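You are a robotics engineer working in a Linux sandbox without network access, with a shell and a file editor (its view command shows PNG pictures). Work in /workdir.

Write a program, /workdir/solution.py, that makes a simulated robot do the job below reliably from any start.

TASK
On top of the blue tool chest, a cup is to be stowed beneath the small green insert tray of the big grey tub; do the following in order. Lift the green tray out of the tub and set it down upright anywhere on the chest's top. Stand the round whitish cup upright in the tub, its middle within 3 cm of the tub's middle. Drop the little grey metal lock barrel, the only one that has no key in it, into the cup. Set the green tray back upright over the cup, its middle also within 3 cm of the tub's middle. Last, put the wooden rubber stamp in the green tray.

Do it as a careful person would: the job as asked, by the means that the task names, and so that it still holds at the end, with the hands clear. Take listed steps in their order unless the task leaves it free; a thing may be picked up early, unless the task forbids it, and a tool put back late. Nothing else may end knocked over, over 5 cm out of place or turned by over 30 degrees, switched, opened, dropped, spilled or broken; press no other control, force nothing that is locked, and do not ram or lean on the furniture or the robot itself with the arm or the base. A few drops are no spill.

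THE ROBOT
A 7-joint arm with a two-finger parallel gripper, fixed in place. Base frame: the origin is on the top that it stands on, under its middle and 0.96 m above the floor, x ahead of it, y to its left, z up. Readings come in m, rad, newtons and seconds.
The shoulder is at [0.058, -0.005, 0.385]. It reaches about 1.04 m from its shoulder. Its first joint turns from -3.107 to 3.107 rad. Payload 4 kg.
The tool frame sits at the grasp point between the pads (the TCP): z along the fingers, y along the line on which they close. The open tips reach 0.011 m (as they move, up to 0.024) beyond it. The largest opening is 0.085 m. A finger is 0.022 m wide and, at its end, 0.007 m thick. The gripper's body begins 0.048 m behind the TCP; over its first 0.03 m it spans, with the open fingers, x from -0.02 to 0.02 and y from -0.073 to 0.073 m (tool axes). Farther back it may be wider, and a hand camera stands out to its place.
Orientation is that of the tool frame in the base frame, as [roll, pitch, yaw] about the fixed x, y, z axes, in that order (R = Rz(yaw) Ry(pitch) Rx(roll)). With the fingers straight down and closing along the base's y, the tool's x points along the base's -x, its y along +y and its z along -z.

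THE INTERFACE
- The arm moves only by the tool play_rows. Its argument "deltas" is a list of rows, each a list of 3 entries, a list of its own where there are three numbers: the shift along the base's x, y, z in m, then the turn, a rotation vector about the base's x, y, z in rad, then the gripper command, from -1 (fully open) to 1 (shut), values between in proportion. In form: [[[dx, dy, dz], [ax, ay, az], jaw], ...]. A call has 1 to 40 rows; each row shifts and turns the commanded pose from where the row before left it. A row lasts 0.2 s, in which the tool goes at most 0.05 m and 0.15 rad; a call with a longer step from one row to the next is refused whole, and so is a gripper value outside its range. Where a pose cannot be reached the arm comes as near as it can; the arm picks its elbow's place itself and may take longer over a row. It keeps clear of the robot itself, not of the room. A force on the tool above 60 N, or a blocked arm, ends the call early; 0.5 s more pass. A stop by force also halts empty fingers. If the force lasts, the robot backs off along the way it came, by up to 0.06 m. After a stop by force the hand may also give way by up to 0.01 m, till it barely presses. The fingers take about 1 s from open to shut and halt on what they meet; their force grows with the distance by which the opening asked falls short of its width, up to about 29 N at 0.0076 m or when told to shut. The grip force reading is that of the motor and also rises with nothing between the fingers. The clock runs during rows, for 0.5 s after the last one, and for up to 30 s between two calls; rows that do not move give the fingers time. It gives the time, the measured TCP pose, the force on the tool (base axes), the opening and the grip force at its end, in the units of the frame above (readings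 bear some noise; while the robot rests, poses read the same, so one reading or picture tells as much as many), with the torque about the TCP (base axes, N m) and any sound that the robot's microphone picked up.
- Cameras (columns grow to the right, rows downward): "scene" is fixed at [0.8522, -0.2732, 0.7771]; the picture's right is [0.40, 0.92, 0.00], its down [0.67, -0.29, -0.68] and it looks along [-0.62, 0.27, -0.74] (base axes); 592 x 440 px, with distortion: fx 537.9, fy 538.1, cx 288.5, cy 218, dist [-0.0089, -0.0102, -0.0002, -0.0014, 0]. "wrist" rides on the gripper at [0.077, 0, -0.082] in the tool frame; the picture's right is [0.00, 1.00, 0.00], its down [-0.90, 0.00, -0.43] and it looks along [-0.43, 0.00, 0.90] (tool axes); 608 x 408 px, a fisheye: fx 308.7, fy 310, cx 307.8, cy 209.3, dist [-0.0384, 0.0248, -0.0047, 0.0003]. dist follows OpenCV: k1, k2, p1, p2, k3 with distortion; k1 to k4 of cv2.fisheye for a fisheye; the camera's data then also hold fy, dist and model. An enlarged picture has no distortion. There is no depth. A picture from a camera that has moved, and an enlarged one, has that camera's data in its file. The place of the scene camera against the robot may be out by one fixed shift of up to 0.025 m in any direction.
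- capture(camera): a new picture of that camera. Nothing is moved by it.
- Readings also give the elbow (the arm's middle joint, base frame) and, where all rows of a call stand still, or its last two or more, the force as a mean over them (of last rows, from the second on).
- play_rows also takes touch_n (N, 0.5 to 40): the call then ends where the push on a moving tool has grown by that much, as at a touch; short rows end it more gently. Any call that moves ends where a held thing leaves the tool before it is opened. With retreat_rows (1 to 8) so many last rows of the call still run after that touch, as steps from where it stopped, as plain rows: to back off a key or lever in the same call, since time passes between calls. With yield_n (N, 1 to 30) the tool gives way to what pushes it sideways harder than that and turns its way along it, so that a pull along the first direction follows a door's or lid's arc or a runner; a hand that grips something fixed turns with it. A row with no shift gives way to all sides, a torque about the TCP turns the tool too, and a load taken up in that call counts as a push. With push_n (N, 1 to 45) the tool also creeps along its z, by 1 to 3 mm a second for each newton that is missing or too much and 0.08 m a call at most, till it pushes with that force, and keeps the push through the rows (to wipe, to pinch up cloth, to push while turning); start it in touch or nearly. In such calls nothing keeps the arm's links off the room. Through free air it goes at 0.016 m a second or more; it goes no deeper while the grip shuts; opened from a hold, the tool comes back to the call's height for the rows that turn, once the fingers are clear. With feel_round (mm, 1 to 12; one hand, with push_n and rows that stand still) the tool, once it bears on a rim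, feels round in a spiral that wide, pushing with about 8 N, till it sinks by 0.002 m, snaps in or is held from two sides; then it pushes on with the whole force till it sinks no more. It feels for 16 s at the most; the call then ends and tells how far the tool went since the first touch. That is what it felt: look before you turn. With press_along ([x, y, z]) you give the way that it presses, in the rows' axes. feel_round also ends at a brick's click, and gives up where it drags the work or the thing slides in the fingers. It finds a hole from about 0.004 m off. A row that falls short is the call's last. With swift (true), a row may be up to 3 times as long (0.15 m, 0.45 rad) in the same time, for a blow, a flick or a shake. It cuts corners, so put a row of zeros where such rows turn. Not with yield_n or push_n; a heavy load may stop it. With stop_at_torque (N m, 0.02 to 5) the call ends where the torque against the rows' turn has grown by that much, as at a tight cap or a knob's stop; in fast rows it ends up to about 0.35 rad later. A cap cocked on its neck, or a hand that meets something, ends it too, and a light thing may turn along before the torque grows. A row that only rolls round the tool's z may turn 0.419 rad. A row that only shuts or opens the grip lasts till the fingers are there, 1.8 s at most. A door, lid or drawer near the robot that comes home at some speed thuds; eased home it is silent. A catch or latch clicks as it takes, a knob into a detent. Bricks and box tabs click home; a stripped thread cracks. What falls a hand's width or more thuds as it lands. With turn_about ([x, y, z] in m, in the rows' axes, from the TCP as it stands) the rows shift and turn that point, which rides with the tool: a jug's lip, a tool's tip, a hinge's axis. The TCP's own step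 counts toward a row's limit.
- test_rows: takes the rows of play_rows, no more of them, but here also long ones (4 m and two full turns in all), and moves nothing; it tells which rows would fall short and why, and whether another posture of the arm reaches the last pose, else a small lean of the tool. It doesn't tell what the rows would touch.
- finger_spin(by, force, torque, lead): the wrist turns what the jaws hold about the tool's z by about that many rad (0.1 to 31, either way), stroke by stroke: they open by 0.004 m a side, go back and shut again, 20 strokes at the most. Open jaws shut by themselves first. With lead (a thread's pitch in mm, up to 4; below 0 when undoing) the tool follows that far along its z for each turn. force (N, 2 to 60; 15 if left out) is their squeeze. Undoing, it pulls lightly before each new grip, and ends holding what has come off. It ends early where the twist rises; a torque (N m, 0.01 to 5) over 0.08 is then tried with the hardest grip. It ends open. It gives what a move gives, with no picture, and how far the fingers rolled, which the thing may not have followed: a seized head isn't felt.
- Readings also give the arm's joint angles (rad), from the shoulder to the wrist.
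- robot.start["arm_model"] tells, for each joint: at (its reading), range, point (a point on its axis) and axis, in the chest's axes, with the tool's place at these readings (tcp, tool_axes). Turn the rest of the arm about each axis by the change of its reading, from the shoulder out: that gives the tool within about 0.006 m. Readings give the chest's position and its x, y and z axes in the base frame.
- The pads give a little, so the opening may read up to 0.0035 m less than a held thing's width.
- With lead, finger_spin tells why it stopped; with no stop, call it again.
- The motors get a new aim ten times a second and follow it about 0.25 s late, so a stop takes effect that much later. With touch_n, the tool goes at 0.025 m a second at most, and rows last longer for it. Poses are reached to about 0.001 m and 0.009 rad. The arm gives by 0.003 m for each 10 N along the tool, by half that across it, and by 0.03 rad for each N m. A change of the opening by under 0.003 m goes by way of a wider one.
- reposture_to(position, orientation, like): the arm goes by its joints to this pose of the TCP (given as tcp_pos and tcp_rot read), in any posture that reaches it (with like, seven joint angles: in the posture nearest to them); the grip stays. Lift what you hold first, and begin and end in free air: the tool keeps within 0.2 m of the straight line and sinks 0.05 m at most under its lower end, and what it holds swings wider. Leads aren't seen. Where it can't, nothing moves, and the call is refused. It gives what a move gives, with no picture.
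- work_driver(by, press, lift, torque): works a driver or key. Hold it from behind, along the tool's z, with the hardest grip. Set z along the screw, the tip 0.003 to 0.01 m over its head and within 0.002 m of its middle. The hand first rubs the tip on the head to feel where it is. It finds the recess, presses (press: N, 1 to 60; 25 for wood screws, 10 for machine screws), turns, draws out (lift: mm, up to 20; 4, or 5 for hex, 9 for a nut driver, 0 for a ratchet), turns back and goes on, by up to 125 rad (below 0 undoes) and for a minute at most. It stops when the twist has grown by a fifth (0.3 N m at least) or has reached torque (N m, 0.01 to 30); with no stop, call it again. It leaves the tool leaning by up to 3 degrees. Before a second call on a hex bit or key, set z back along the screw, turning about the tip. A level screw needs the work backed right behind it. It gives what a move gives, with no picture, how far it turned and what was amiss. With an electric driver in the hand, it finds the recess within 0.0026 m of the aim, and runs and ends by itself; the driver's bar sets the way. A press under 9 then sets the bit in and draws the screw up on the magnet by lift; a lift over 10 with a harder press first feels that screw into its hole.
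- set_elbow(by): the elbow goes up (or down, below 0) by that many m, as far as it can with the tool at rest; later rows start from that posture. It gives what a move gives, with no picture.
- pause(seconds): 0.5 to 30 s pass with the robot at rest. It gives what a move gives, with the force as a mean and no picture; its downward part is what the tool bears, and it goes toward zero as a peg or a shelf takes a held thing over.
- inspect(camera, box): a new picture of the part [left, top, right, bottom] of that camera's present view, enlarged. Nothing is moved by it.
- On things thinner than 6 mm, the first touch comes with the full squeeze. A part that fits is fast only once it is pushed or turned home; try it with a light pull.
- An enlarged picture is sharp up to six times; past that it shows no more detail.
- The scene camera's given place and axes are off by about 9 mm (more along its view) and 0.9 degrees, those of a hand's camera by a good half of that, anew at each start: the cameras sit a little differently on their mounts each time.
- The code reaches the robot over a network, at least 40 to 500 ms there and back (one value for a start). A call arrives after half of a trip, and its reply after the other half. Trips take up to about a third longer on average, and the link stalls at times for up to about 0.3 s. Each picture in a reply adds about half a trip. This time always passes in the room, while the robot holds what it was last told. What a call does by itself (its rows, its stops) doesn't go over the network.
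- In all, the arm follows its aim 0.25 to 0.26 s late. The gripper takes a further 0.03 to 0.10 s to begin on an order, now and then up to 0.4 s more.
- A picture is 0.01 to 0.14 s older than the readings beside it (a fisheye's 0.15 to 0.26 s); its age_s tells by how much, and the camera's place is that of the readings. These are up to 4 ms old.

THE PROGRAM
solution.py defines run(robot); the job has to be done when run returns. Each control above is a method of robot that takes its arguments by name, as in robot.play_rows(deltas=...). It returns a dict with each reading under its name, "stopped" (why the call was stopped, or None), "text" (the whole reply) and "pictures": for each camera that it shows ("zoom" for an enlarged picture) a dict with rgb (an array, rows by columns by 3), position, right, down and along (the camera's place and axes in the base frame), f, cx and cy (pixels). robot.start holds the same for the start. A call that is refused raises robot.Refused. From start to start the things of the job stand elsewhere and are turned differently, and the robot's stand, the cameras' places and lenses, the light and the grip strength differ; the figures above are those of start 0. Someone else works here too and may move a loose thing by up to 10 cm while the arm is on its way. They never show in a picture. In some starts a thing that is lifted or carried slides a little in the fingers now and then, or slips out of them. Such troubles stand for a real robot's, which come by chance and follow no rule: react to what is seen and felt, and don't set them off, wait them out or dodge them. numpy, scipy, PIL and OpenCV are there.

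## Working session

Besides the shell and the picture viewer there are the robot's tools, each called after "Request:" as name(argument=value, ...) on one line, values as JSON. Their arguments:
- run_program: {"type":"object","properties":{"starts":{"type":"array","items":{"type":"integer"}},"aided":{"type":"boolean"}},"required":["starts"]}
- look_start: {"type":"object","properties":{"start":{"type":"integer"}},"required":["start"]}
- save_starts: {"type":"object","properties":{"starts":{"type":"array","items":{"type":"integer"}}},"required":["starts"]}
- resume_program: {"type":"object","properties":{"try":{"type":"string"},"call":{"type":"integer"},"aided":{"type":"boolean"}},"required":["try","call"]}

Start 0 reads:
time: 0.0
tcp_pos: [0.4952, -0.331, 0.2979]
tcp_rot: [3.142, 0.0, 3.14]
contact_force: [-0.5, -0.4, 1.1]
wrist_torque: [-0.01, -0.05, 0.01]
width: 0.0848
gripper_force: 0.2
joint angles: [-0.482, 0.653, 0.309, 1.302, -0.199, 1.216, -2.342]
elbow: [0.2856, -0.1227, 0.7181]
chest position: [0.0, -0.0001, 0.3848]
chest axes: [[1.0, -0.0004, 0.0], [0.0004, 1.0, 0.0], [0.0, 0.0, 1.0]]
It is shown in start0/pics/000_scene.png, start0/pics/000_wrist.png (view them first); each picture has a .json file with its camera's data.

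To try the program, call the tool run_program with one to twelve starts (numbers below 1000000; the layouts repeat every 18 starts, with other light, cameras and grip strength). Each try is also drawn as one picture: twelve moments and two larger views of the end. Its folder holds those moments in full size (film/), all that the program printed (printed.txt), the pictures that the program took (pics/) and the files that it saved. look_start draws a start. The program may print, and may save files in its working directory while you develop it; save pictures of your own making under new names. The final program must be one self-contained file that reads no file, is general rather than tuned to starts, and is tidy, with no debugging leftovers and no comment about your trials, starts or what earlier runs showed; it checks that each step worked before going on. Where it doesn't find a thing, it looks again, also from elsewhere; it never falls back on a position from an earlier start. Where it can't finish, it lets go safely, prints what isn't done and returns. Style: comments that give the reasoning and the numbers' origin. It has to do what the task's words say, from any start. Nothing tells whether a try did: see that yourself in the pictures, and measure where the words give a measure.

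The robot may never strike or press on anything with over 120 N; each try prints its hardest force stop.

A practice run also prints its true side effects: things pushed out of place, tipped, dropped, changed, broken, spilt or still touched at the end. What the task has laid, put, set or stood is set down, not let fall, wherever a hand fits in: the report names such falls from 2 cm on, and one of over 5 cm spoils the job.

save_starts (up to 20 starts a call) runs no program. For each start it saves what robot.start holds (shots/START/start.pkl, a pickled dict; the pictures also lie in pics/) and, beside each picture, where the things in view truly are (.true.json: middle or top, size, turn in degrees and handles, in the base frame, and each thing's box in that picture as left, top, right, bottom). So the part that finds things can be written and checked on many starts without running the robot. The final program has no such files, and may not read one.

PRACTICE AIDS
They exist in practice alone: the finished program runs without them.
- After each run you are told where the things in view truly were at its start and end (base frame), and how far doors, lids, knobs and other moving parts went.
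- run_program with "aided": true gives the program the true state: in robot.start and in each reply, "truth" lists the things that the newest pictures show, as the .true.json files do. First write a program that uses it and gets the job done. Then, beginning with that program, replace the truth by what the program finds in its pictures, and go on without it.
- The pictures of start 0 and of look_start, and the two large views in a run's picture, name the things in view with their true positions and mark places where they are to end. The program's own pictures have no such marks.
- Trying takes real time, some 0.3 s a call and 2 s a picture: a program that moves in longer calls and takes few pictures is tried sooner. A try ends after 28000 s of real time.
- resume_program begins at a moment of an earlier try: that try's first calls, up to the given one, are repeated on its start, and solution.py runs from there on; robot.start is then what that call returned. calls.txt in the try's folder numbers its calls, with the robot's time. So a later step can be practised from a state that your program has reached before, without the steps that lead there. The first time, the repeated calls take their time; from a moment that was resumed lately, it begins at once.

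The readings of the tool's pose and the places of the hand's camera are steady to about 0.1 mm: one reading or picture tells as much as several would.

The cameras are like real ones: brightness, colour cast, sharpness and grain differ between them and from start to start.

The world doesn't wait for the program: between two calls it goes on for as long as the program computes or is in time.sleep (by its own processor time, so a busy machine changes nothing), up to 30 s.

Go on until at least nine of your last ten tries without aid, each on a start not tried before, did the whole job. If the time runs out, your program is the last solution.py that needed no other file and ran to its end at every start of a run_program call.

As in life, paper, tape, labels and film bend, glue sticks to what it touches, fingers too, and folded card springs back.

```bash
cd /workdir; ls -laR . | head -50; cat start0/pics/*.json; nproc; free -g; python3 -c "import cv2, scipy, numpy; print(cv2.__version__, scipy.__version__, numpy.__version__)"; pip list 2>/dev/null
```

```text
.:
total 16
drwxr-xr-x  4 agent agent 4096 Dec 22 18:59 .
drwxr-xr-x 22 root  root  4096 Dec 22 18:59 ..
drwxr-xr-x  2 agent agent 4096 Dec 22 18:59 pics
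drwxr-xr-x  3 agent agent 4096 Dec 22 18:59 start0

./pics:
total 8
drwxr-xr-x 2 agent agent 4096 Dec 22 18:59 .
drwxr-xr-x 4 agent agent 4096 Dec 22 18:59 ..

./start0:
total 12
drwxr-xr-x 3 agent agent 4096 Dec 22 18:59 .
drwxr-xr-x 4 agent agent 4096 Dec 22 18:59 ..
drwxr-xr-x 2 agent agent 4096 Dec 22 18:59 pics

./start0/pics:
total 620
drwxr-xr-x 2 agent agent   4096 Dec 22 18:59 .
drwxr-xr-x 3 agent agent   4096 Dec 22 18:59 ..
-rw-r--r-- 1 agent agent    278 Jan  1  1970 000_scene.json
-rw-r--r-- 1 agent agent 317058 Jan  1  1970 000_scene.png
-rw-r--r-- 1 agent agent    273 Jan  1  1970 000_wrist.json
-rw-r--r-- 1 agent agent 297121 Jan  1  1970 000_wrist.png
{"position": [0.8522, -0.2732, 0.7771], "right": [0.3962, 0.9182, 0.0], "down": [0.6749, -0.2912, -0.678], "along": [-0.6225, 0.2686, -0.7351], "f": 537.9, "cx": 288.5, "cy": 218.0, "fy": 538.1, "dist": [-0.0089, -0.0102, -0.0002, -0.0014, 0], "model": "radial", "age_s": 0.046}{"position": [0.4184, -0.3322, 0.3805], "right": [0.0004, 1.0, 0.0002], "down": [0.9021, -0.0005, 0.4316], "along": [0.4316, 0.0001, -0.9021], "f": 308.7, "cx": 307.8, "cy": 209.3, "fy": 310.0, "dist": [-0.0384, 0.0248, -0.0047, 0.0003], "model": "fisheye", "age_s": 0.216}2
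               total        used        free      shared  buff/cache   available
Mem:               3           0           3           0           0           3
Swap:              0           0           0
4.12.0 1.16.1 2.3.5
```

View /workdir/start0/pics/000_scene.png

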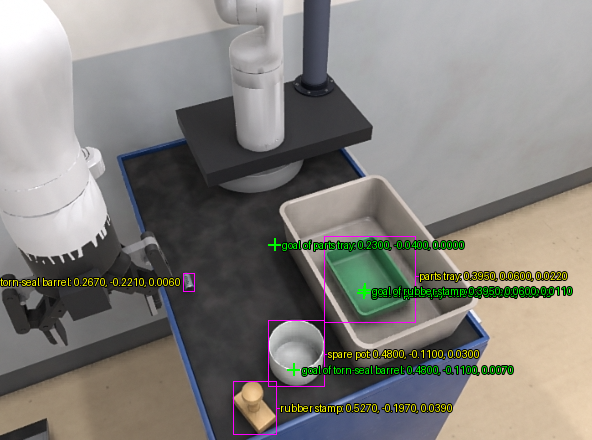

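View /workdir/start0/pics/000_wrist.png

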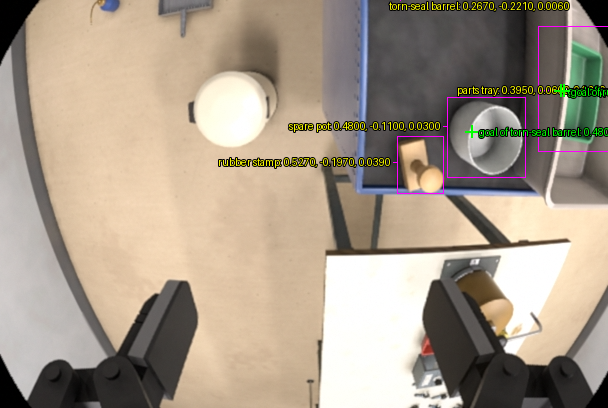

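Request:
save_starts(starts=[0,1,2,3,4,5,6,7,8,9,10,11,12,13,14,15,16,17])

```text
shots/0: start.pkl, pics/000_scene.true.json, pics/000_wrist.true.json
shots/1: start.pkl, pics/000_scene.true.json, pics/000_wrist.true.json
shots/2: start.pkl, pics/000_scene.true.json, pics/000_wrist.true.json
shots/3: start.pkl, pics/000_scene.true.json, pics/000_wrist.true.json
shots/4: start.pkl, pics/000_scene.true.json, pics/000_wrist.true.json
shots/5: start.pkl, pics/000_scene.true.json, pics/000_wrist.true.json
shots/6: start.pkl, pics/000_scene.true.json, pics/000_wrist.true.json
shots/7: start.pkl, pics/000_scene.true.json, pics/000_wrist.true.json
shots/8: start.pkl, pics/000_scene.true.json, pics/000_wrist.true.json
shots/9: start.pkl, pics/000_scene.true.json, pics/000_wrist.true.json
shots/10: start.pkl, pics/000_scene.true.json, pics/000_wrist.true.json
shots/11: start.pkl, pics/000_scene.true.json, pics/000_wrist.true.json
shots/12: start.pkl, pics/000_scene.true.json, pics/000_wrist.true.json
shots/13: start.pkl, pics/000_scene.true.json, pics/000_wrist.true.json
shots/14: start.pkl, pics/000_scene.true.json, pics/000_wrist.true.json
shots/15: start.pkl, pics/000_scene.true.json, pics/000_wrist.true.json
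shots/16: start.pkl, pics/000_scene.true.json, pics/000_wrist.true.json
shots/17: start.pkl, pics/000_scene.true.json, pics/000_wrist.true.json
```

```bash
cd /workdir; ls -R shots/0; cat shots/0/pics/000_scene.true.json; echo; cat shots/0/pics/000_wrist.true.json; echo; python3 -c "
import pickle
d=pickle.load(open('shots/0/start.pkl','rb'))
for k,v in d.items():
    if k=='pictures':
        for c,p in v.items():
            print(c,{a:(b if a!='rgb' else b.shape) for a,b in p.items()})
    else: print(k,v)
"
```

```text
shots/0:
pics
start.pkl

shots/0/pics:
000_scene.json
000_scene.png
000_scene.true.json
000_wrist.json
000_wrist.png
000_wrist.true.json
{"time_s": 0.0, "things": [{"name": "parts tray", "centre": [0.395, 0.06, 0.022], "size": [0.14, 0.1, 0.035], "yaw": 180.0, "tilt": 0, "foot_top_z": [0.004, 0.039], "box": [324, 236, 415, 322]}, {"name": "tool chest top", "top": [0.23, -0.04, 0.0], "size": [0.656, 0.436], "yaw": 180.0}, {"name": "spare pot", "centre": [0.48, -0.11, 0.03], "size": [0.082, 0.08, 0.06], "yaw": 180.0, "tilt": 0, "foot_top_z": [0.0, 0.06], "box": [268, 320, 324, 386]}, {"name": "key tote", "top": [0.395, 0.06, 0.004], "size": [0.176, 0.276], "yaw": -90.0}, {"name": "torn-seal barrel", "centre": [0.267, -0.221, 0.006], "size": [0.014, 0.014, 0.033], "yaw": 177.0, "tilt": 88, "foot_top_z": [-0.001, 0.014], "box": [183, 273, 194, 291]}, {"name": "rubber stamp", "centre": [0.527, -0.197, 0.039], "size": [0.062, 0.032, 0.078], "yaw": -163.0, "tilt": 0, "foot_top_z": [0.0, 0.078], "box": [233, 381, 276, 434]}]}
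{"time_s": 0.0, "things": [{"name": "parts tray", "centre": [0.395, 0.06, 0.022], "size": [0.14, 0.1, 0.035], "yaw": 180.0, "tilt": 0, "foot_top_z": [0.004, 0.039], "box": [538, 26, 620, 151]}, {"name": "tool chest top", "top": [0.23, -0.04, 0.0], "size": [0.656, 0.436], "yaw": 180.0}, {"name": "spare pot", "centre": [0.48, -0.11, 0.03], "size": [0.082, 0.08, 0.06], "yaw": 180.0, "tilt": 0, "foot_top_z": [0.0, 0.06], "box": [447, 97, 525, 177]}, {"name": "key tote", "top": [0.395, 0.06, 0.004], "size": [0.176, 0.276], "yaw": -90.0}, {"name": "torn-seal barrel", "centre": [0.267, -0.221, 0.006], "size": [0.014, 0.014, 0.033], "yaw": 177.0, "tilt": 88, "foot_top_z": [-0.001, 0.014], "box": [389, -57, 412, -27]}, {"name": "rubber stamp", "centre": [0.527, -0.197, 0.039], "size": [0.062, 0.032, 0.078], "yaw": -163.0, "tilt": 0, "foot_top_z": [0.0, 0.078], "box": [397, 136, 443, 193]}]}
stopped None
text time: 0.0
tcp_pos: [0.4952, -0.331, 0.2979]
tcp_rot: [3.142, 0.0, 3.14]
contact_force: [-0.5, -0.4, 1.1]
wrist_torque: [-0.01, -0.05, 0.01]
width: 0.0848
gripper_force: 0.2
joint angles: [-0.482, 0.653, 0.309, 1.302, -0.199, 1.216, -2.342]
elbow: [0.2856, -0.1227, 0.7181]
chest position: [0.0, -0.0001, 0.3848]
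chest axes: [[1.0, -0.0004, 0.0], [0.0004, 1.0, 0.0], [0.0, 0.0, 1.0]]
time 0.0
tcp_pos [0.4952, -0.331, 0.2979]
tcp_rot [3.142, 0.0, 3.14]
contact_force [-0.5, -0.4, 1.1]
wrist_torque [-0.01, -0.05, 0.01]
width 0.0848
gripper_force 0.2
joint angles [-0.482, 0.653, 0.309, 1.302, -0.199, 1.216, -2.342]
elbow [0.2856, -0.1227, 0.7181]
chest position [0.0, -0.0001, 0.3848]
chest axes [[1.0, -0.0004, 0.0], [0.0004, 1.0, 0.0], [0.0, 0.0, 1.0]]
scene {'position': array([ 0.8522, -0.2732,  0.7771]), 'right': array([0.3962, 0.9182, 0.    ]), 'down': array([ 0.6749, -0.2912, -0.678 ]), 'along': array([-0.6225,  0.2686, -0.7351]), 'f': 537.9, 'cx': 288.5, 'cy': 218.0, 'fy': 538.1, 'dist': array([-0.0089, -0.0102, -0.0002, -0.0014,  0.    ]), 'model': 'radial', 'age_s': 0.046, 'rgb': (440, 592, 3)}
wrist {'position': array([ 0.4184, -0.3322,  0.3805]), 'right': array([4.e-04, 1.e+00, 2.e-04]), 'down': array([ 9.021e-01, -5.000e-04,  4.316e-01]), 'along': array([ 4.316e-01,  1.000e-04, -9.021e-01]), 'f': 308.7, 'cx': 307.8, 'cy': 209.3, 'fy': 310.0, 'dist': array([-0.0384,  0.0248, -0.0047,  0.0003]), 'model': 'fisheye', 'age_s': 0.216, 'rgb': (408, 608, 3)}
arm_model {'at': [-0.48136, 0.65328, 0.30927, 1.30202, -0.19897, 1.21597, -2.34241], 'range': [[-3.05433, 3.05433], [-2.19911, 2.19911], [-3.05433, 3.05433], [0.03491, 2.53073], [-3.05433, 3.05433], [-2.04204, 2.04204], [-3.05433, 3.05433]], 'point': [[0.06, 0.0, -0.1283], [0.0575, -0.0048, 0.0], [0.1679, -0.0696, 0.1671], [0.2854, -0.1241, 0.333], [0.4258, -0.2597, 0.2595], [0.4951, -0.3308, 0.2227], [0.4953, -0.3307, 0.0552]], 'axis': [[0.0, 0.0, 1.0], [0.463, 0.8863, 0.0], [-0.5387, 0.2814, -0.7941], [0.6554, 0.7323, -0.185], [-0.6535, 0.6726, 0.3472], [0.7173, 0.6968, 0.0004], [-0.0005, 0.0, 1.0]], 'slides': [False, False, False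, False, False, False, False], 'tcp': [0.4954, -0.3307, -0.0868], 'tool_axes': [[-1.0, 0.0007, -0.0005], [0.0007, 1.0, 0.0], [0.0005, 0.0, -1.0]]}
```

```bash
cd /workdir; python3 -c "
import pickle,cv2,numpy as np
for j,rng in enumerate([range(0,9),range(9,18)]):
    ims=[]
    for s in rng:
        d=pickle.load(open(f'shots/{s}/start.pkl','rb'))
        im=d['pictures']['scene']['rgb'][:,:,::-1].copy()
        print(s,im.shape,d['pictures']['wrist']['rgb'].shape, d['pictures']['scene']['position'], d['tcp_pos'],d['tcp_rot'])
        im=cv2.resize(im,(592,440))
        cv2.putText(im,str(s),(5,25),0,0.8,(0,0,255),2)
        ims.append(im)
    cv2.imwrite(f'/tmp/m{j}.png',np.vstack([np.hstack(ims[i*3:i*3+3]) for i in range(3)]))
"
```

```text
0 (440, 592, 3) (408, 608, 3) [ 0.8522 -0.2732  0.7771] [0.4952, -0.331, 0.2979] [3.142, 0.0, 3.14]
1 (440, 592, 3) (408, 608, 3) [0.807  0.2302 0.7681] [0.5112, -0.1838, 0.29] [3.142, 0.0, 3.14]
2 (440, 592, 3) (408, 608, 3) [ 0.8765 -0.2437  0.7161] [0.4012, 0.1395, 0.2857] [3.141, 0.0, 3.141]
3 (440, 592, 3) (408, 608, 3) [ 0.5413 -0.6041  0.8158] [0.5094, -0.106, 0.3141] [-3.142, 0.001, 3.141]
4 (440, 592, 3) (408, 608, 3) [-0.0948 -0.5252  0.8466] [0.4772, 0.0611, 0.3251] [3.142, 0.0, -3.141]
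5 (440, 592, 3) (408, 608, 3) [ 0.7328 -0.4952  0.7189] [0.4553, 0.1116, 0.293] [-3.142, 0.0, -3.141]
6 (440, 592, 3) (408, 608, 3) [0.7742 0.3457 0.7881] [0.4545, 0.2979, 0.3563] [-3.142, 0.0, -3.141]
7 (440, 592, 3) (408, 608, 3) [ 0.1706 -0.7077  0.748 ] [0.4621, 0.0085, 0.3626] [-3.141, 0.0, 3.142]
8 (440, 592, 3) (408, 608, 3) [ 0.7013 -0.4907  0.8394] [0.3005, -0.3802, 0.3279] [-3.142, 0.0, 3.142]
9 (440, 592, 3) (408, 608, 3) [ 0.7579 -0.0725  0.8706] [0.5212, 0.1734, 0.3237] [-3.141, 0.002, 3.14]
10 (440, 592, 3) (408, 608, 3) [ 0.9277 -0.6348  1.0174] [0.4221, 0.0793, 0.3857] [-3.14, 0.0, 3.142]
11 (440, 592, 3) (408, 608, 3) [0.7575 0.2282 0.8578] [0.3667, -0.3466, 0.2795] [-3.141, 0.0, -3.141]
12 (440, 592, 3) (408, 608, 3) [0.8151 0.289  0.7324] [0.4972, -0.3133, 0.323] [3.141, 0.0, 3.14]
13 (440, 592, 3) (408, 608, 3) [ 0.1509 -0.7316  0.7166] [0.5262, -0.0393, 0.2954] [-3.141, 0.002, -3.141]
14 (440, 592, 3) (408, 608, 3) [0.5397 0.3904 0.8415] [0.4705, -0.2932, 0.3241] [-3.141, 0.0, 3.142]
15 (440, 592, 3) (408, 608, 3) [ 0.7893 -0.0124  0.8734] [0.2458, -0.4295, 0.2829] [-3.142, 0.0, -3.142]
16 (440, 592, 3) (408, 608, 3) [ 0.0482 -0.7455  0.6774] [0.5393, 0.0651, 0.2831] [3.141, 0.0, 3.14]
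17 (440, 592, 3) (408, 608, 3) [0.7524 0.3441 0.761 ] [0.2819, -0.3633, 0.3568] [3.141, 0.0, -3.141]
```

View /tmp/m0.png

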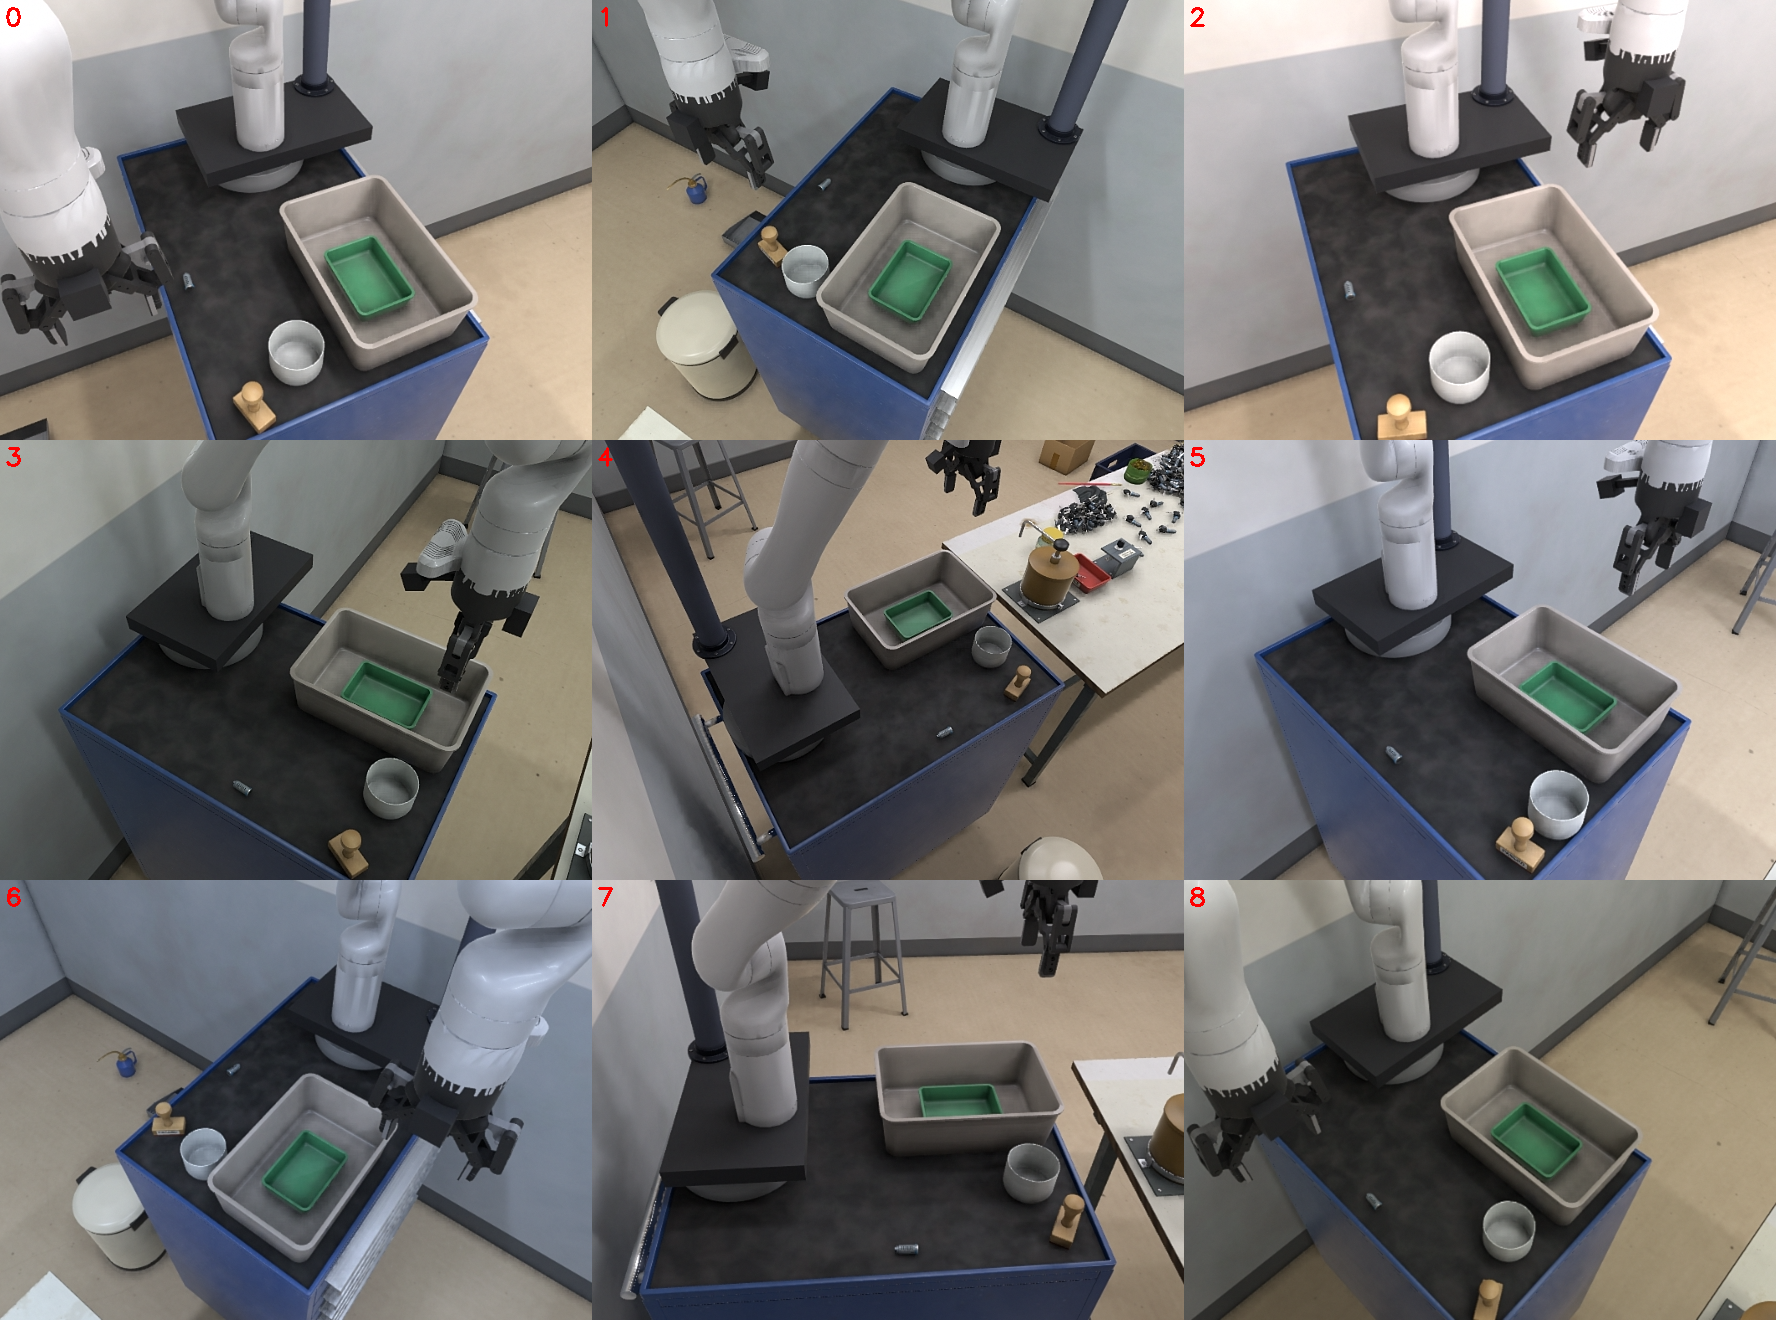

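View /tmp/m1.png

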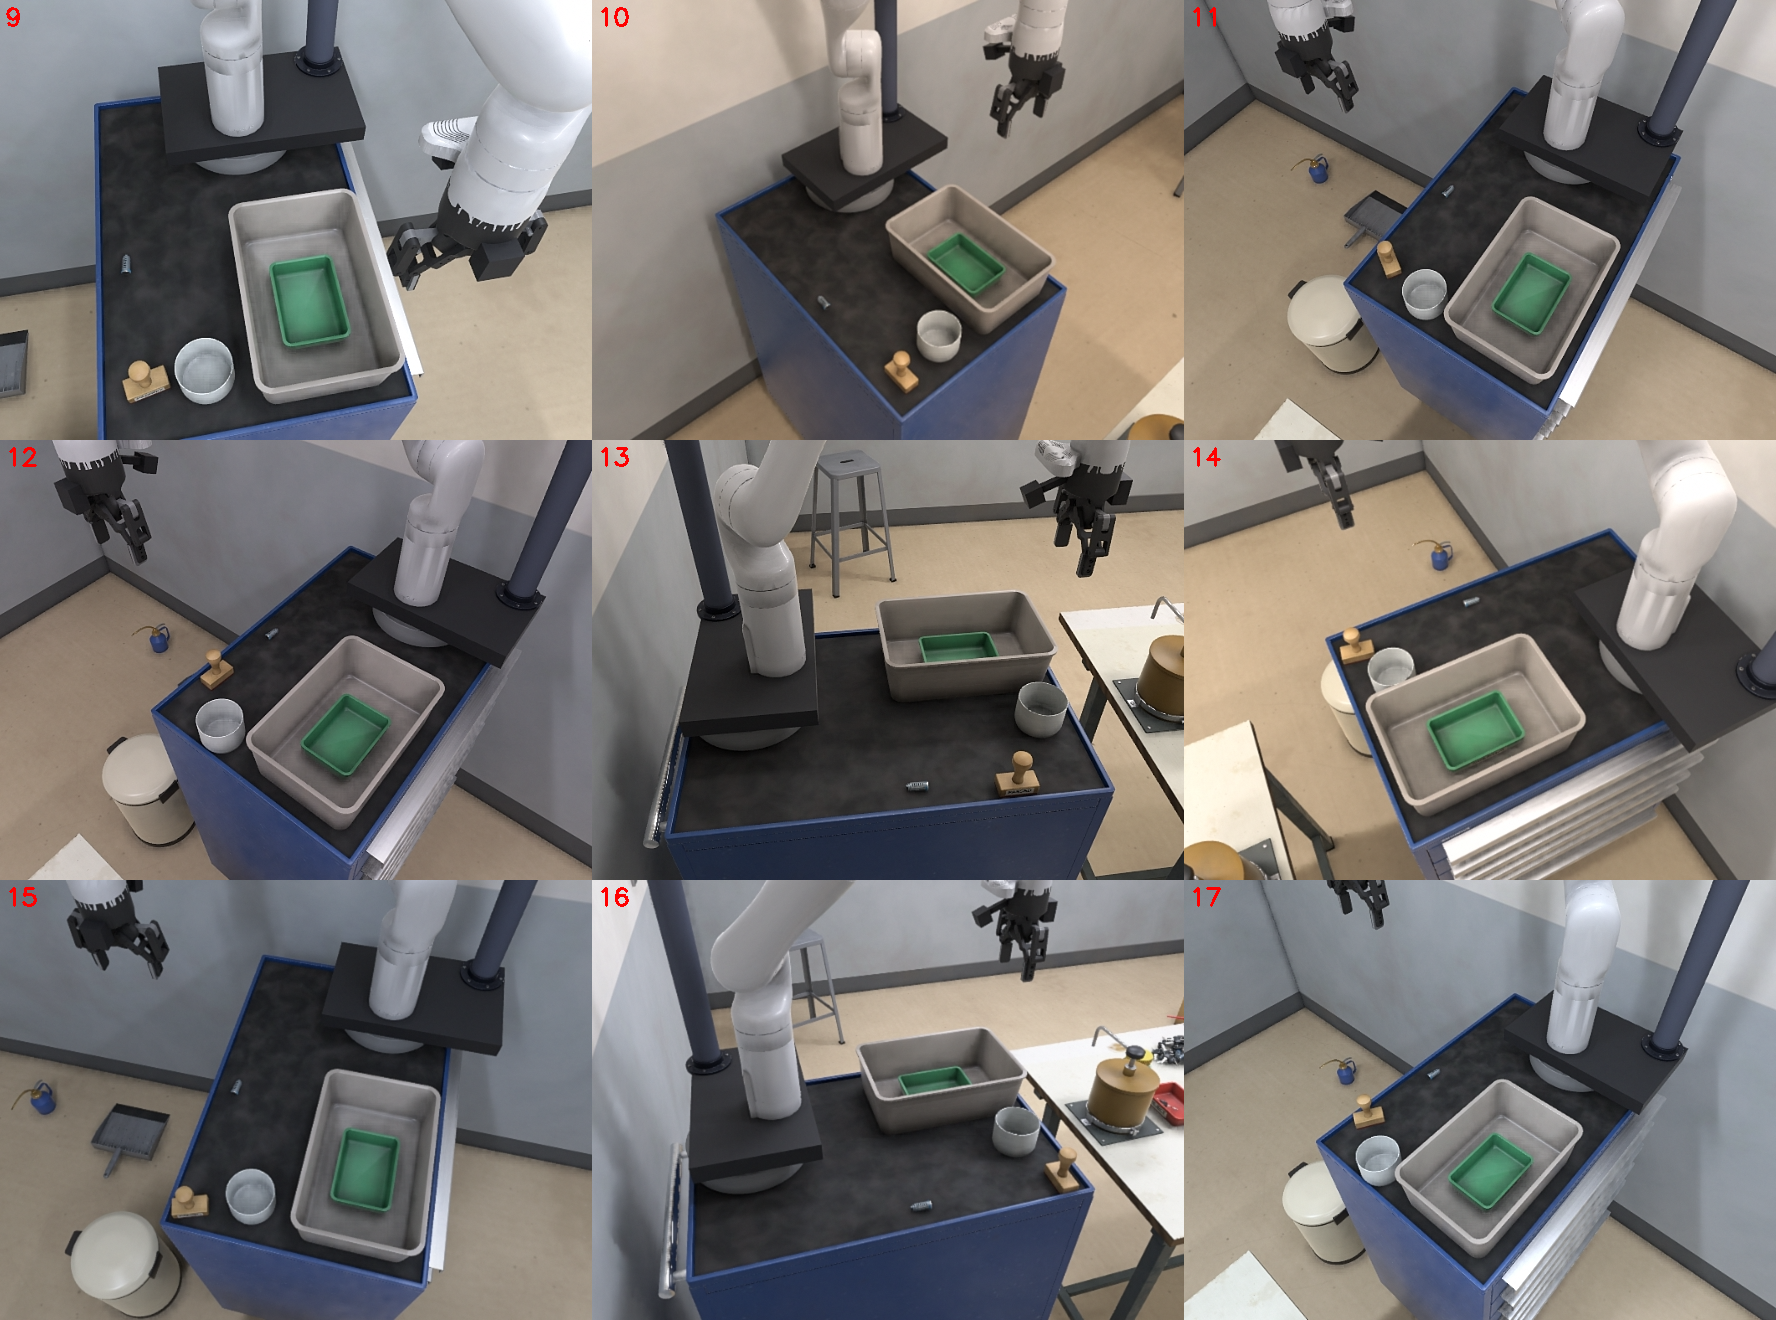

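```bash
cd /workdir; python3 -c "
import json
for s in range(18):
    th={}
    for c in ['scene','wrist']:
        for t in json.load(open(f'shots/{s}/pics/000_{c}.true.json'))['things']: th[t['name']]=t
    print('--',s)
    for n in sorted(th):
        t=th[n]; print('  ',n,t.get('centre',t.get('top')),t['size'],t['yaw'],t.get('tilt',''),t.get('foot_top_z',''))
"
```

```text
-- 0
   key tote [0.395, 0.06, 0.004] [0.176, 0.276] -90.0  
   parts tray [0.395, 0.06, 0.022] [0.14, 0.1, 0.035] 180.0 0 [0.004, 0.039]
   rubber stamp [0.527, -0.197, 0.039] [0.062, 0.032, 0.078] -163.0 0 [0.0, 0.078]
   spare pot [0.48, -0.11, 0.03] [0.082, 0.08, 0.06] 180.0 0 [0.0, 0.06]
   tool chest top [0.23, -0.04, 0.0] [0.656, 0.436] 180.0  
   torn-seal barrel [0.267, -0.221, 0.006] [0.014, 0.014, 0.033] 177.0 88 [-0.001, 0.014]
-- 1
   key tote [0.395, 0.06, 0.05] [0.2, 0.3, 0.1] -90.0 0 [0.0, 0.1]
   parts tray [0.395, 0.06, 0.022] [0.14, 0.1, 0.035] 180.0 0 [0.004, 0.039]
   rubber stamp [0.465, -0.201, 0.039] [0.062, 0.032, 0.078] 73.0 0 [0.0, 0.078]
   spare pot [0.48, -0.11, 0.03] [0.082, 0.08, 0.06] 180.0 0 [0.0, 0.06]
   tool chest top [0.23, -0.04, 0.0] [0.656, 0.436] 180.0  
   torn-seal barrel [0.267, -0.221, 0.006] [0.014, 0.014, 0.033] 177.0 88 [-0.001, 0.014]
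-- 2
   key tote [0.395, 0.06, 0.05] [0.2, 0.3, 0.1] -90.0 0 [0.0, 0.1]
   parts tray [0.395, 0.06, 0.022] [0.14, 0.1, 0.035] 180.0 0 [0.004, 0.039]
   rubber stamp [0.522, -0.207, 0.039] [0.062, 0.032, 0.078] -106.0 0 [0.0, 0.078]
   spare pot [0.48, -0.11, 0.03] [0.082, 0.08, 0.06] 180.0 0 [0.0, 0.06]
   tool chest top [0.23, -0.04, 0.0] [0.656, 0.436] 180.0  Traceback (most recent call last):
  File "<string>", line 9, in <module>
    t=th[n]; print('  ',n,t.get('centre',t.get('top')),t['size'],t['yaw'],t.get('tilt',''),t.get('foot_top_z',''))
                                                       ~^^^^^^^^
KeyError: 'size'
```

```bash
cd /workdir; python3 -c "
import json,pickle
for s in range(18):
    th={}
    for c in ['scene','wrist']:
        for t in json.load(open(f'shots/{s}/pics/000_{c}.true.json'))['things']:
            if 'size' in t: th[t['name']]=t
            else: print('   ?',t)
    d=pickle.load(open(f'shots/{s}/start.pkl','rb'))
    print('--',s,d['chest position'],d['chest axes'][0],d['arm_model']['point'][0],d['arm_model']['at'][0], d['pictures']['wrist']['f'],d['pictures']['wrist']['dist'])
    for n in sorted(th):
        t=th[n]
        if n in('rubber stamp',) or s==0 or (t.get('centre',t.get('top'))[:2] not in ([0.395,0.06],[0.48,-0.11],[0.23,-0.04],[0.267,-0.221])): print('  ',n,t.get('centre',t.get('top')),t['size'],t['yaw'],t.get('tilt',''),t.get('foot_top_z',''))
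"
```

```text
-- 0 [0.0, -0.0001, 0.3848] [1.0, -0.0004, 0.0] [0.06, 0.0, -0.1283] -0.48136 308.7 [-0.0384  0.0248 -0.0047  0.0003]
   key tote [0.395, 0.06, 0.004] [0.176, 0.276] -90.0  
   parts tray [0.395, 0.06, 0.022] [0.14, 0.1, 0.035] 180.0 0 [0.004, 0.039]
   rubber stamp [0.527, -0.197, 0.039] [0.062, 0.032, 0.078] -163.0 0 [0.0, 0.078]
   spare pot [0.48, -0.11, 0.03] [0.082, 0.08, 0.06] 180.0 0 [0.0, 0.06]
   tool chest top [0.23, -0.04, 0.0] [0.656, 0.436] 180.0  
   torn-seal barrel [0.267, -0.221, 0.006] [0.014, 0.014, 0.033] 177.0 88 [-0.001, 0.014]
-- 1 [0.0001, -0.0001, 0.3847] [1.0, -0.0004, 0.0] [0.06, 0.0, -0.1283] 0.01833 308.7 [-0.0384  0.0248 -0.0047  0.0003]
   rubber stamp [0.465, -0.201, 0.039] [0.062, 0.032, 0.078] 73.0 0 [0.0, 0.078]
   ? {'name': 'top tool chest drawer', 'centre': [0.23, 0.059, -0.088], 'handles': [[0.23, 0.222, -0.048]], 'moves': 'slides', 'axis': [0.0, 1.0, 0.0], 'now': 0.0, 'shut_open': [0.0, 0.375], 'box': [337, 157, 481, 346]}
   ? {'name': 'top tool chest drawer', 'centre': [0.23, 0.059, -0.088], 'handles': [[0.23, 0.222, -0.048]], 'moves': 'slides', 'axis': [0.0, 1.0, 0.0], 'now': 0.0, 'shut_open': [0.0, 0.375], 'box': [331, -101, 404, 215]}
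-- 2 [-0.0002, -0.0, 0.3849] [1.0, 0.0, 0.0] [0.06, 0.0, -0.1283] -0.22689 308.7 [-0.0384  0.0248 -0.0047  0.0003]
   rubber stamp [0.522, -0.207, 0.039] [0.062, 0.032, 0.078] -106.0 0 [0.0, 0.078]
-- 3 [0.0001, 0.0, 0.3848] [1.0, -0.0004, 0.0] [0.06, 0.0, -0.1283] 0.36844 308.7 [-0.0384  0.0248 -0.0047  0.0003]
   key tote [0.395, 0.01, 0.05] [0.2, 0.3, 0.1] -90.0 0 [0.0, 0.1]
   parts tray [0.395, 0.01, 0.022] [0.14, 0.1, 0.035] 180.0 0 [0.004, 0.039]
   rubber stamp [0.469, -0.283, 0.039] [0.062, 0.032, 0.078] 153.0 0 [0.0, 0.078]
   spare pot [0.48, -0.16, 0.03] [0.082, 0.08, 0.06] 180.0 0 [0.0, 0.06]
   tool chest top [0.23, -0.09, 0.0] [0.656, 0.436] 180.0  
   torn-seal barrel [0.267, -0.271, 0.006] [0.014, 0.014, 0.033] 177.0 88 [-0.001, 0.014]
-- 4 [-0.0001, 0.0001, 0.3848] [1.0, 0.0, 0.0] [0.06, 0.0, -0.1283] -0.47735 308.7 [-0.0384  0.0248 -0.0047  0.0003]
   rubber stamp [0.471, -0.216, 0.039] [0.062, 0.032, 0.078] -161.0 0 [0.0, 0.078]
   ? {'name': 'top tool chest drawer', 'centre': [0.23, 0.059, -0.088], 'handles': [[0.23, 0.222, -0.048]], 'moves': 'slides', 'axis': [0.0, 1.0, 0.0], 'now': 0.0, 'shut_open': [0.0, 0.375]}
   ? {'name': 'top tool chest drawer', 'centre': [0.23, 0.059, -0.088], 'handles': [[0.23, 0.222, -0.048]], 'moves': 'slides', 'axis': [0.0, 1.0, 0.0], 'now': 0.0, 'shut_open': [0.0, 0.375], 'box': [342, -133, 447, 180]}
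-- 5 [-0.0001, -0.0, 0.3847] [1.0, 0.0, 0.0] [0.06, 0.0, -0.1283] -0.34592 308.7 [-0.0384  0.0248 -0.0047  0.0003]
   rubber stamp [0.522, -0.198, 0.039] [0.062, 0.032, 0.078] 8.0 0 [0.0, 0.078]
   spare pot [0.52, -0.118, 0.03] [0.082, 0.08, 0.06] -10.0 0 [0.0, 0.06]
-- 6 [-0.0, -0.0, 0.3848] [1.0, -0.0004, 0.0] [0.06, 0.0, -0.1283] 0.5325 308.7 [-0.0384  0.0248 -0.0047  0.0003]
   key tote [0.395, 0.11, 0.05] [0.2, 0.3, 0.1] -90.0 0 [0.0, 0.1]
   parts tray [0.395, 0.11, 0.022] [0.14, 0.1, 0.035] 180.0 0 [0.004, 0.039]
   rubber stamp [0.465, -0.174, 0.039] [0.062, 0.032, 0.078] 128.0 0 [0.0, 0.078]
   spare pot [0.48, -0.06, 0.03] [0.082, 0.08, 0.06] 180.0 0 [0.0, 0.06]
   tool chest top [0.23, 0.01, 0.0] [0.656, 0.436] 180.0  
   torn-seal barrel [0.267, -0.171, 0.006] [0.014, 0.014, 0.033] 177.0 88 [-0.001, 0.014]
-- 7 [0.0002, -0.0001, 0.3849] [1.0, 0.0, 0.0] [0.06, 0.0, -0.1283] -0.82624 308.7 [-0.0384  0.0248 -0.0047  0.0003]
   rubber stamp [0.513, -0.202, 0.039] [0.062, 0.032, 0.078] 59.0 0 [0.0, 0.078]
-- 8 [0.0, 0.0001, 0.3848] [1.0, -0.0004, 0.0] [0.06, 0.0, -0.1283] -0.95941 308.7 [-0.0384  0.0248 -0.0047  0.0003]
   key tote [0.395, 0.01, 0.004] [0.176, 0.276] -90.0  
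   parts tray [0.395, 0.01, 0.022] [0.14, 0.1, 0.035] 180.0 0 [0.004, 0.039]
   rubber stamp [0.53, -0.26, 0.039] [0.062, 0.032, 0.078] -60.0 0 [0.0, 0.078]
   spare pot [0.48, -0.16, 0.03] [0.082, 0.08, 0.06] 180.0 0 [0.0, 0.06]
   tool chest top [0.23, -0.09, 0.0] [0.656, 0.436] 180.0  
   torn-seal barrel [0.267, -0.271, 0.006] [0.014, 0.014, 0.033] 177.0 88 [-0.001, 0.014]
-- 9 [0.0, -0.0002, 0.3849] [1.0, -0.0004, 0.0] [0.06, 0.0, -0.1283] -0.06144 308.7 [-0.0384  0.0248 -0.0047  0.0003]
   rubber stamp [0.476, -0.198, 0.039] [0.062, 0.032, 0.078] 102.0 0 [0.0, 0.078]
-- 10 [-0.0, -0.0, 0.3848] [1.0, -0.0004, 0.0] [0.06, 0.0, -0.1283] -0.68853 308.7 [-0.0384  0.0248 -0.0047  0.0003]
   key tote [0.395, 0.01, 0.05] [0.2, 0.3, 0.1] -90.0 0 [0.0, 0.1]
   parts tray [0.395, 0.01, 0.022] [0.14, 0.1, 0.035] 180.0 0 [0.004, 0.039]
   rubber stamp [0.5, -0.26, 0.039] [0.062, 0.032, 0.078] 180.0 0 [0.0, 0.078]
   spare pot [0.492, -0.159, 0.03] [0.082, 0.08, 0.06] 97.0 0 [0.0, 0.06]
   tool chest top [0.23, -0.09, 0.0] [0.656, 0.436] 180.0  
   torn-seal barrel [0.267, -0.271, 0.006] [0.014, 0.014, 0.033] 177.0 88 [-0.001, 0.014]
-- 11 [0.0002, 0.0, 0.3847] [1.0, -0.0004, 0.0] [0.06, 0.0, -0.1283] -0.78976 308.7 [-0.0384  0.0248 -0.0047  0.0003]
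   key tote [0.395, 0.11, 0.004] [0.176, 0.276] -90.0  
   parts tray [0.395, 0.11, 0.022] [0.14, 0.1, 0.035] 180.0 0 [0.004, 0.039]
   rubber stamp [0.481, -0.17, 0.039] [0.062, 0.032, 0.078] 57.0 0 [0.0, 0.078]
   spare pot [0.507, -0.058, 0.03] [0.082, 0.08, 0.06] 32.0 0 [0.0, 0.06]
   tool chest top [0.23, 0.01, 0.0] [0.656, 0.436] 180.0  
   torn-seal barrel [0.267, -0.171, 0.006] [0.014, 0.014, 0.033] 177.0 88 [-0.001, 0.014]
-- 12 [0.0, -0.0001, 0.3849] [1.0, -0.0004, 0.0] [0.06, 0.0, -0.1283] -0.39654 308.7 [-0.0384  0.0248 -0.0047  0.0003]
   rubber stamp [0.428, -0.229, 0.039] [0.062, 0.032, 0.078] -4.0 0 [0.0, 0.078]
   spare pot [0.52, -0.124, 0.03] [0.082, 0.08, 0.06] 95.0 0 [0.0, 0.06]
-- 13 [0.0001, 0.0001, 0.3849] [1.0, -0.0004, 0.0] [0.06, 0.0, -0.1283] 0.52063 308.7 [-0.0384  0.0248 -0.0047  0.0003]
   rubber stamp [0.42, -0.239, 0.039] [0.062, 0.032, 0.078] 0.0 0 [0.0, 0.078]
   spare pot [0.5, -0.108, 0.03] [0.082, 0.08, 0.06] 117.0 0 [0.0, 0.06]
-- 14 [-0.0002, -0.0, 0.3848] [1.0, -0.0004, 0.0] [0.06, 0.0, -0.1283] -0.40422 308.7 [-0.0384  0.0248 -0.0047  0.0003]
   key tote [0.395, 0.01, 0.05] [0.2, 0.3, 0.1] -90.0 0 [0.0, 0.1]
   parts tray [0.395, 0.01, 0.022] [0.14, 0.1, 0.035] 180.0 0 [0.004, 0.039]
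   rubber stamp [0.521, -0.254, 0.039] [0.062, 0.032, 0.078] -10.0 0 [0.0, 0.078]
   spare pot [0.48, -0.16, 0.03] [0.082, 0.08, 0.06] 180.0 0 [0.0, 0.06]
   tool chest top [0.23, -0.09, 0.0] [0.656, 0.436] 180.0  
   torn-seal barrel [0.267, -0.271, 0.006] [0.014, 0.014, 0.033] 177.0 88 [-0.001, 0.014]
-- 15 [-0.0, 0.0, 0.3848] [1.0, -0.0004, 0.0] [0.06, 0.0, -0.1283] -1.10043 308.7 [-0.0384  0.0248 -0.0047  0.0003]
   key tote [0.395, 0.01, 0.004] [0.176, 0.276] -90.0  
   parts tray [0.395, 0.01, 0.022] [0.14, 0.1, 0.035] 180.0 0 [0.004, 0.039]
   rubber stamp [0.527, -0.277, 0.039] [0.062, 0.032, 0.078] 109.0 0 [0.0, 0.078]
   spare pot [0.493, -0.173, 0.03] [0.082, 0.08, 0.06] 126.0 0 [0.0, 0.06]
   tool chest top [0.23, -0.09, 0.0] [0.656, 0.436] 180.0  
   torn-seal barrel [0.267, -0.271, 0.006] [0.014, 0.014, 0.033] 177.0 88 [-0.001, 0.014]
-- 16 [-0.0001, -0.0001, 0.3845] [1.0, -0.0004, 0.0] [0.06, 0.0, -0.1283] -0.43075 308.7 [-0.0384  0.0248 -0.0047  0.0003]
   rubber stamp [0.523, -0.23, 0.039] [0.062, 0.032, 0.078] 89.0 0 [0.0, 0.078]
   spare pot [0.489, -0.117, 0.03] [0.082, 0.08, 0.06] 72.0 0 [0.0, 0.06]
-- 17 [0.0, 0.0, 0.3849] [1.0, -0.0004, 0.0] [0.06, 0.0, -0.1283] -0.96744 308.7 [-0.0384  0.0248 -0.0047  0.0003]
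   rubber stamp [0.456, -0.231, 0.039] [0.062, 0.032, 0.078] -31.0 0 [0.0, 0.078]
   spare pot [0.521, -0.116, 0.03] [0.082, 0.08, 0.06] -1.0 0 [0.0, 0.06]
```

```bash
cd /workdir; python3 -c "
import pickle,cv2,numpy as np
ims=[]
for s in [1,2,3,4,5,7,9,10,13]:
        d=pickle.load(open(f'shots/{s}/start.pkl','rb'))
        im=d['pictures']['wrist']['rgb'][:,:,::-1].copy()
        cv2.putText(im,str(s),(5,25),0,0.8,(0,0,255),2)
        ims.append(im)
cv2.imwrite(f'/tmp/m0.png',np.vstack([np.hstack(ims[i*3:i*3+3]) for i in range(3)]))
"
```

```text
(no output)
```

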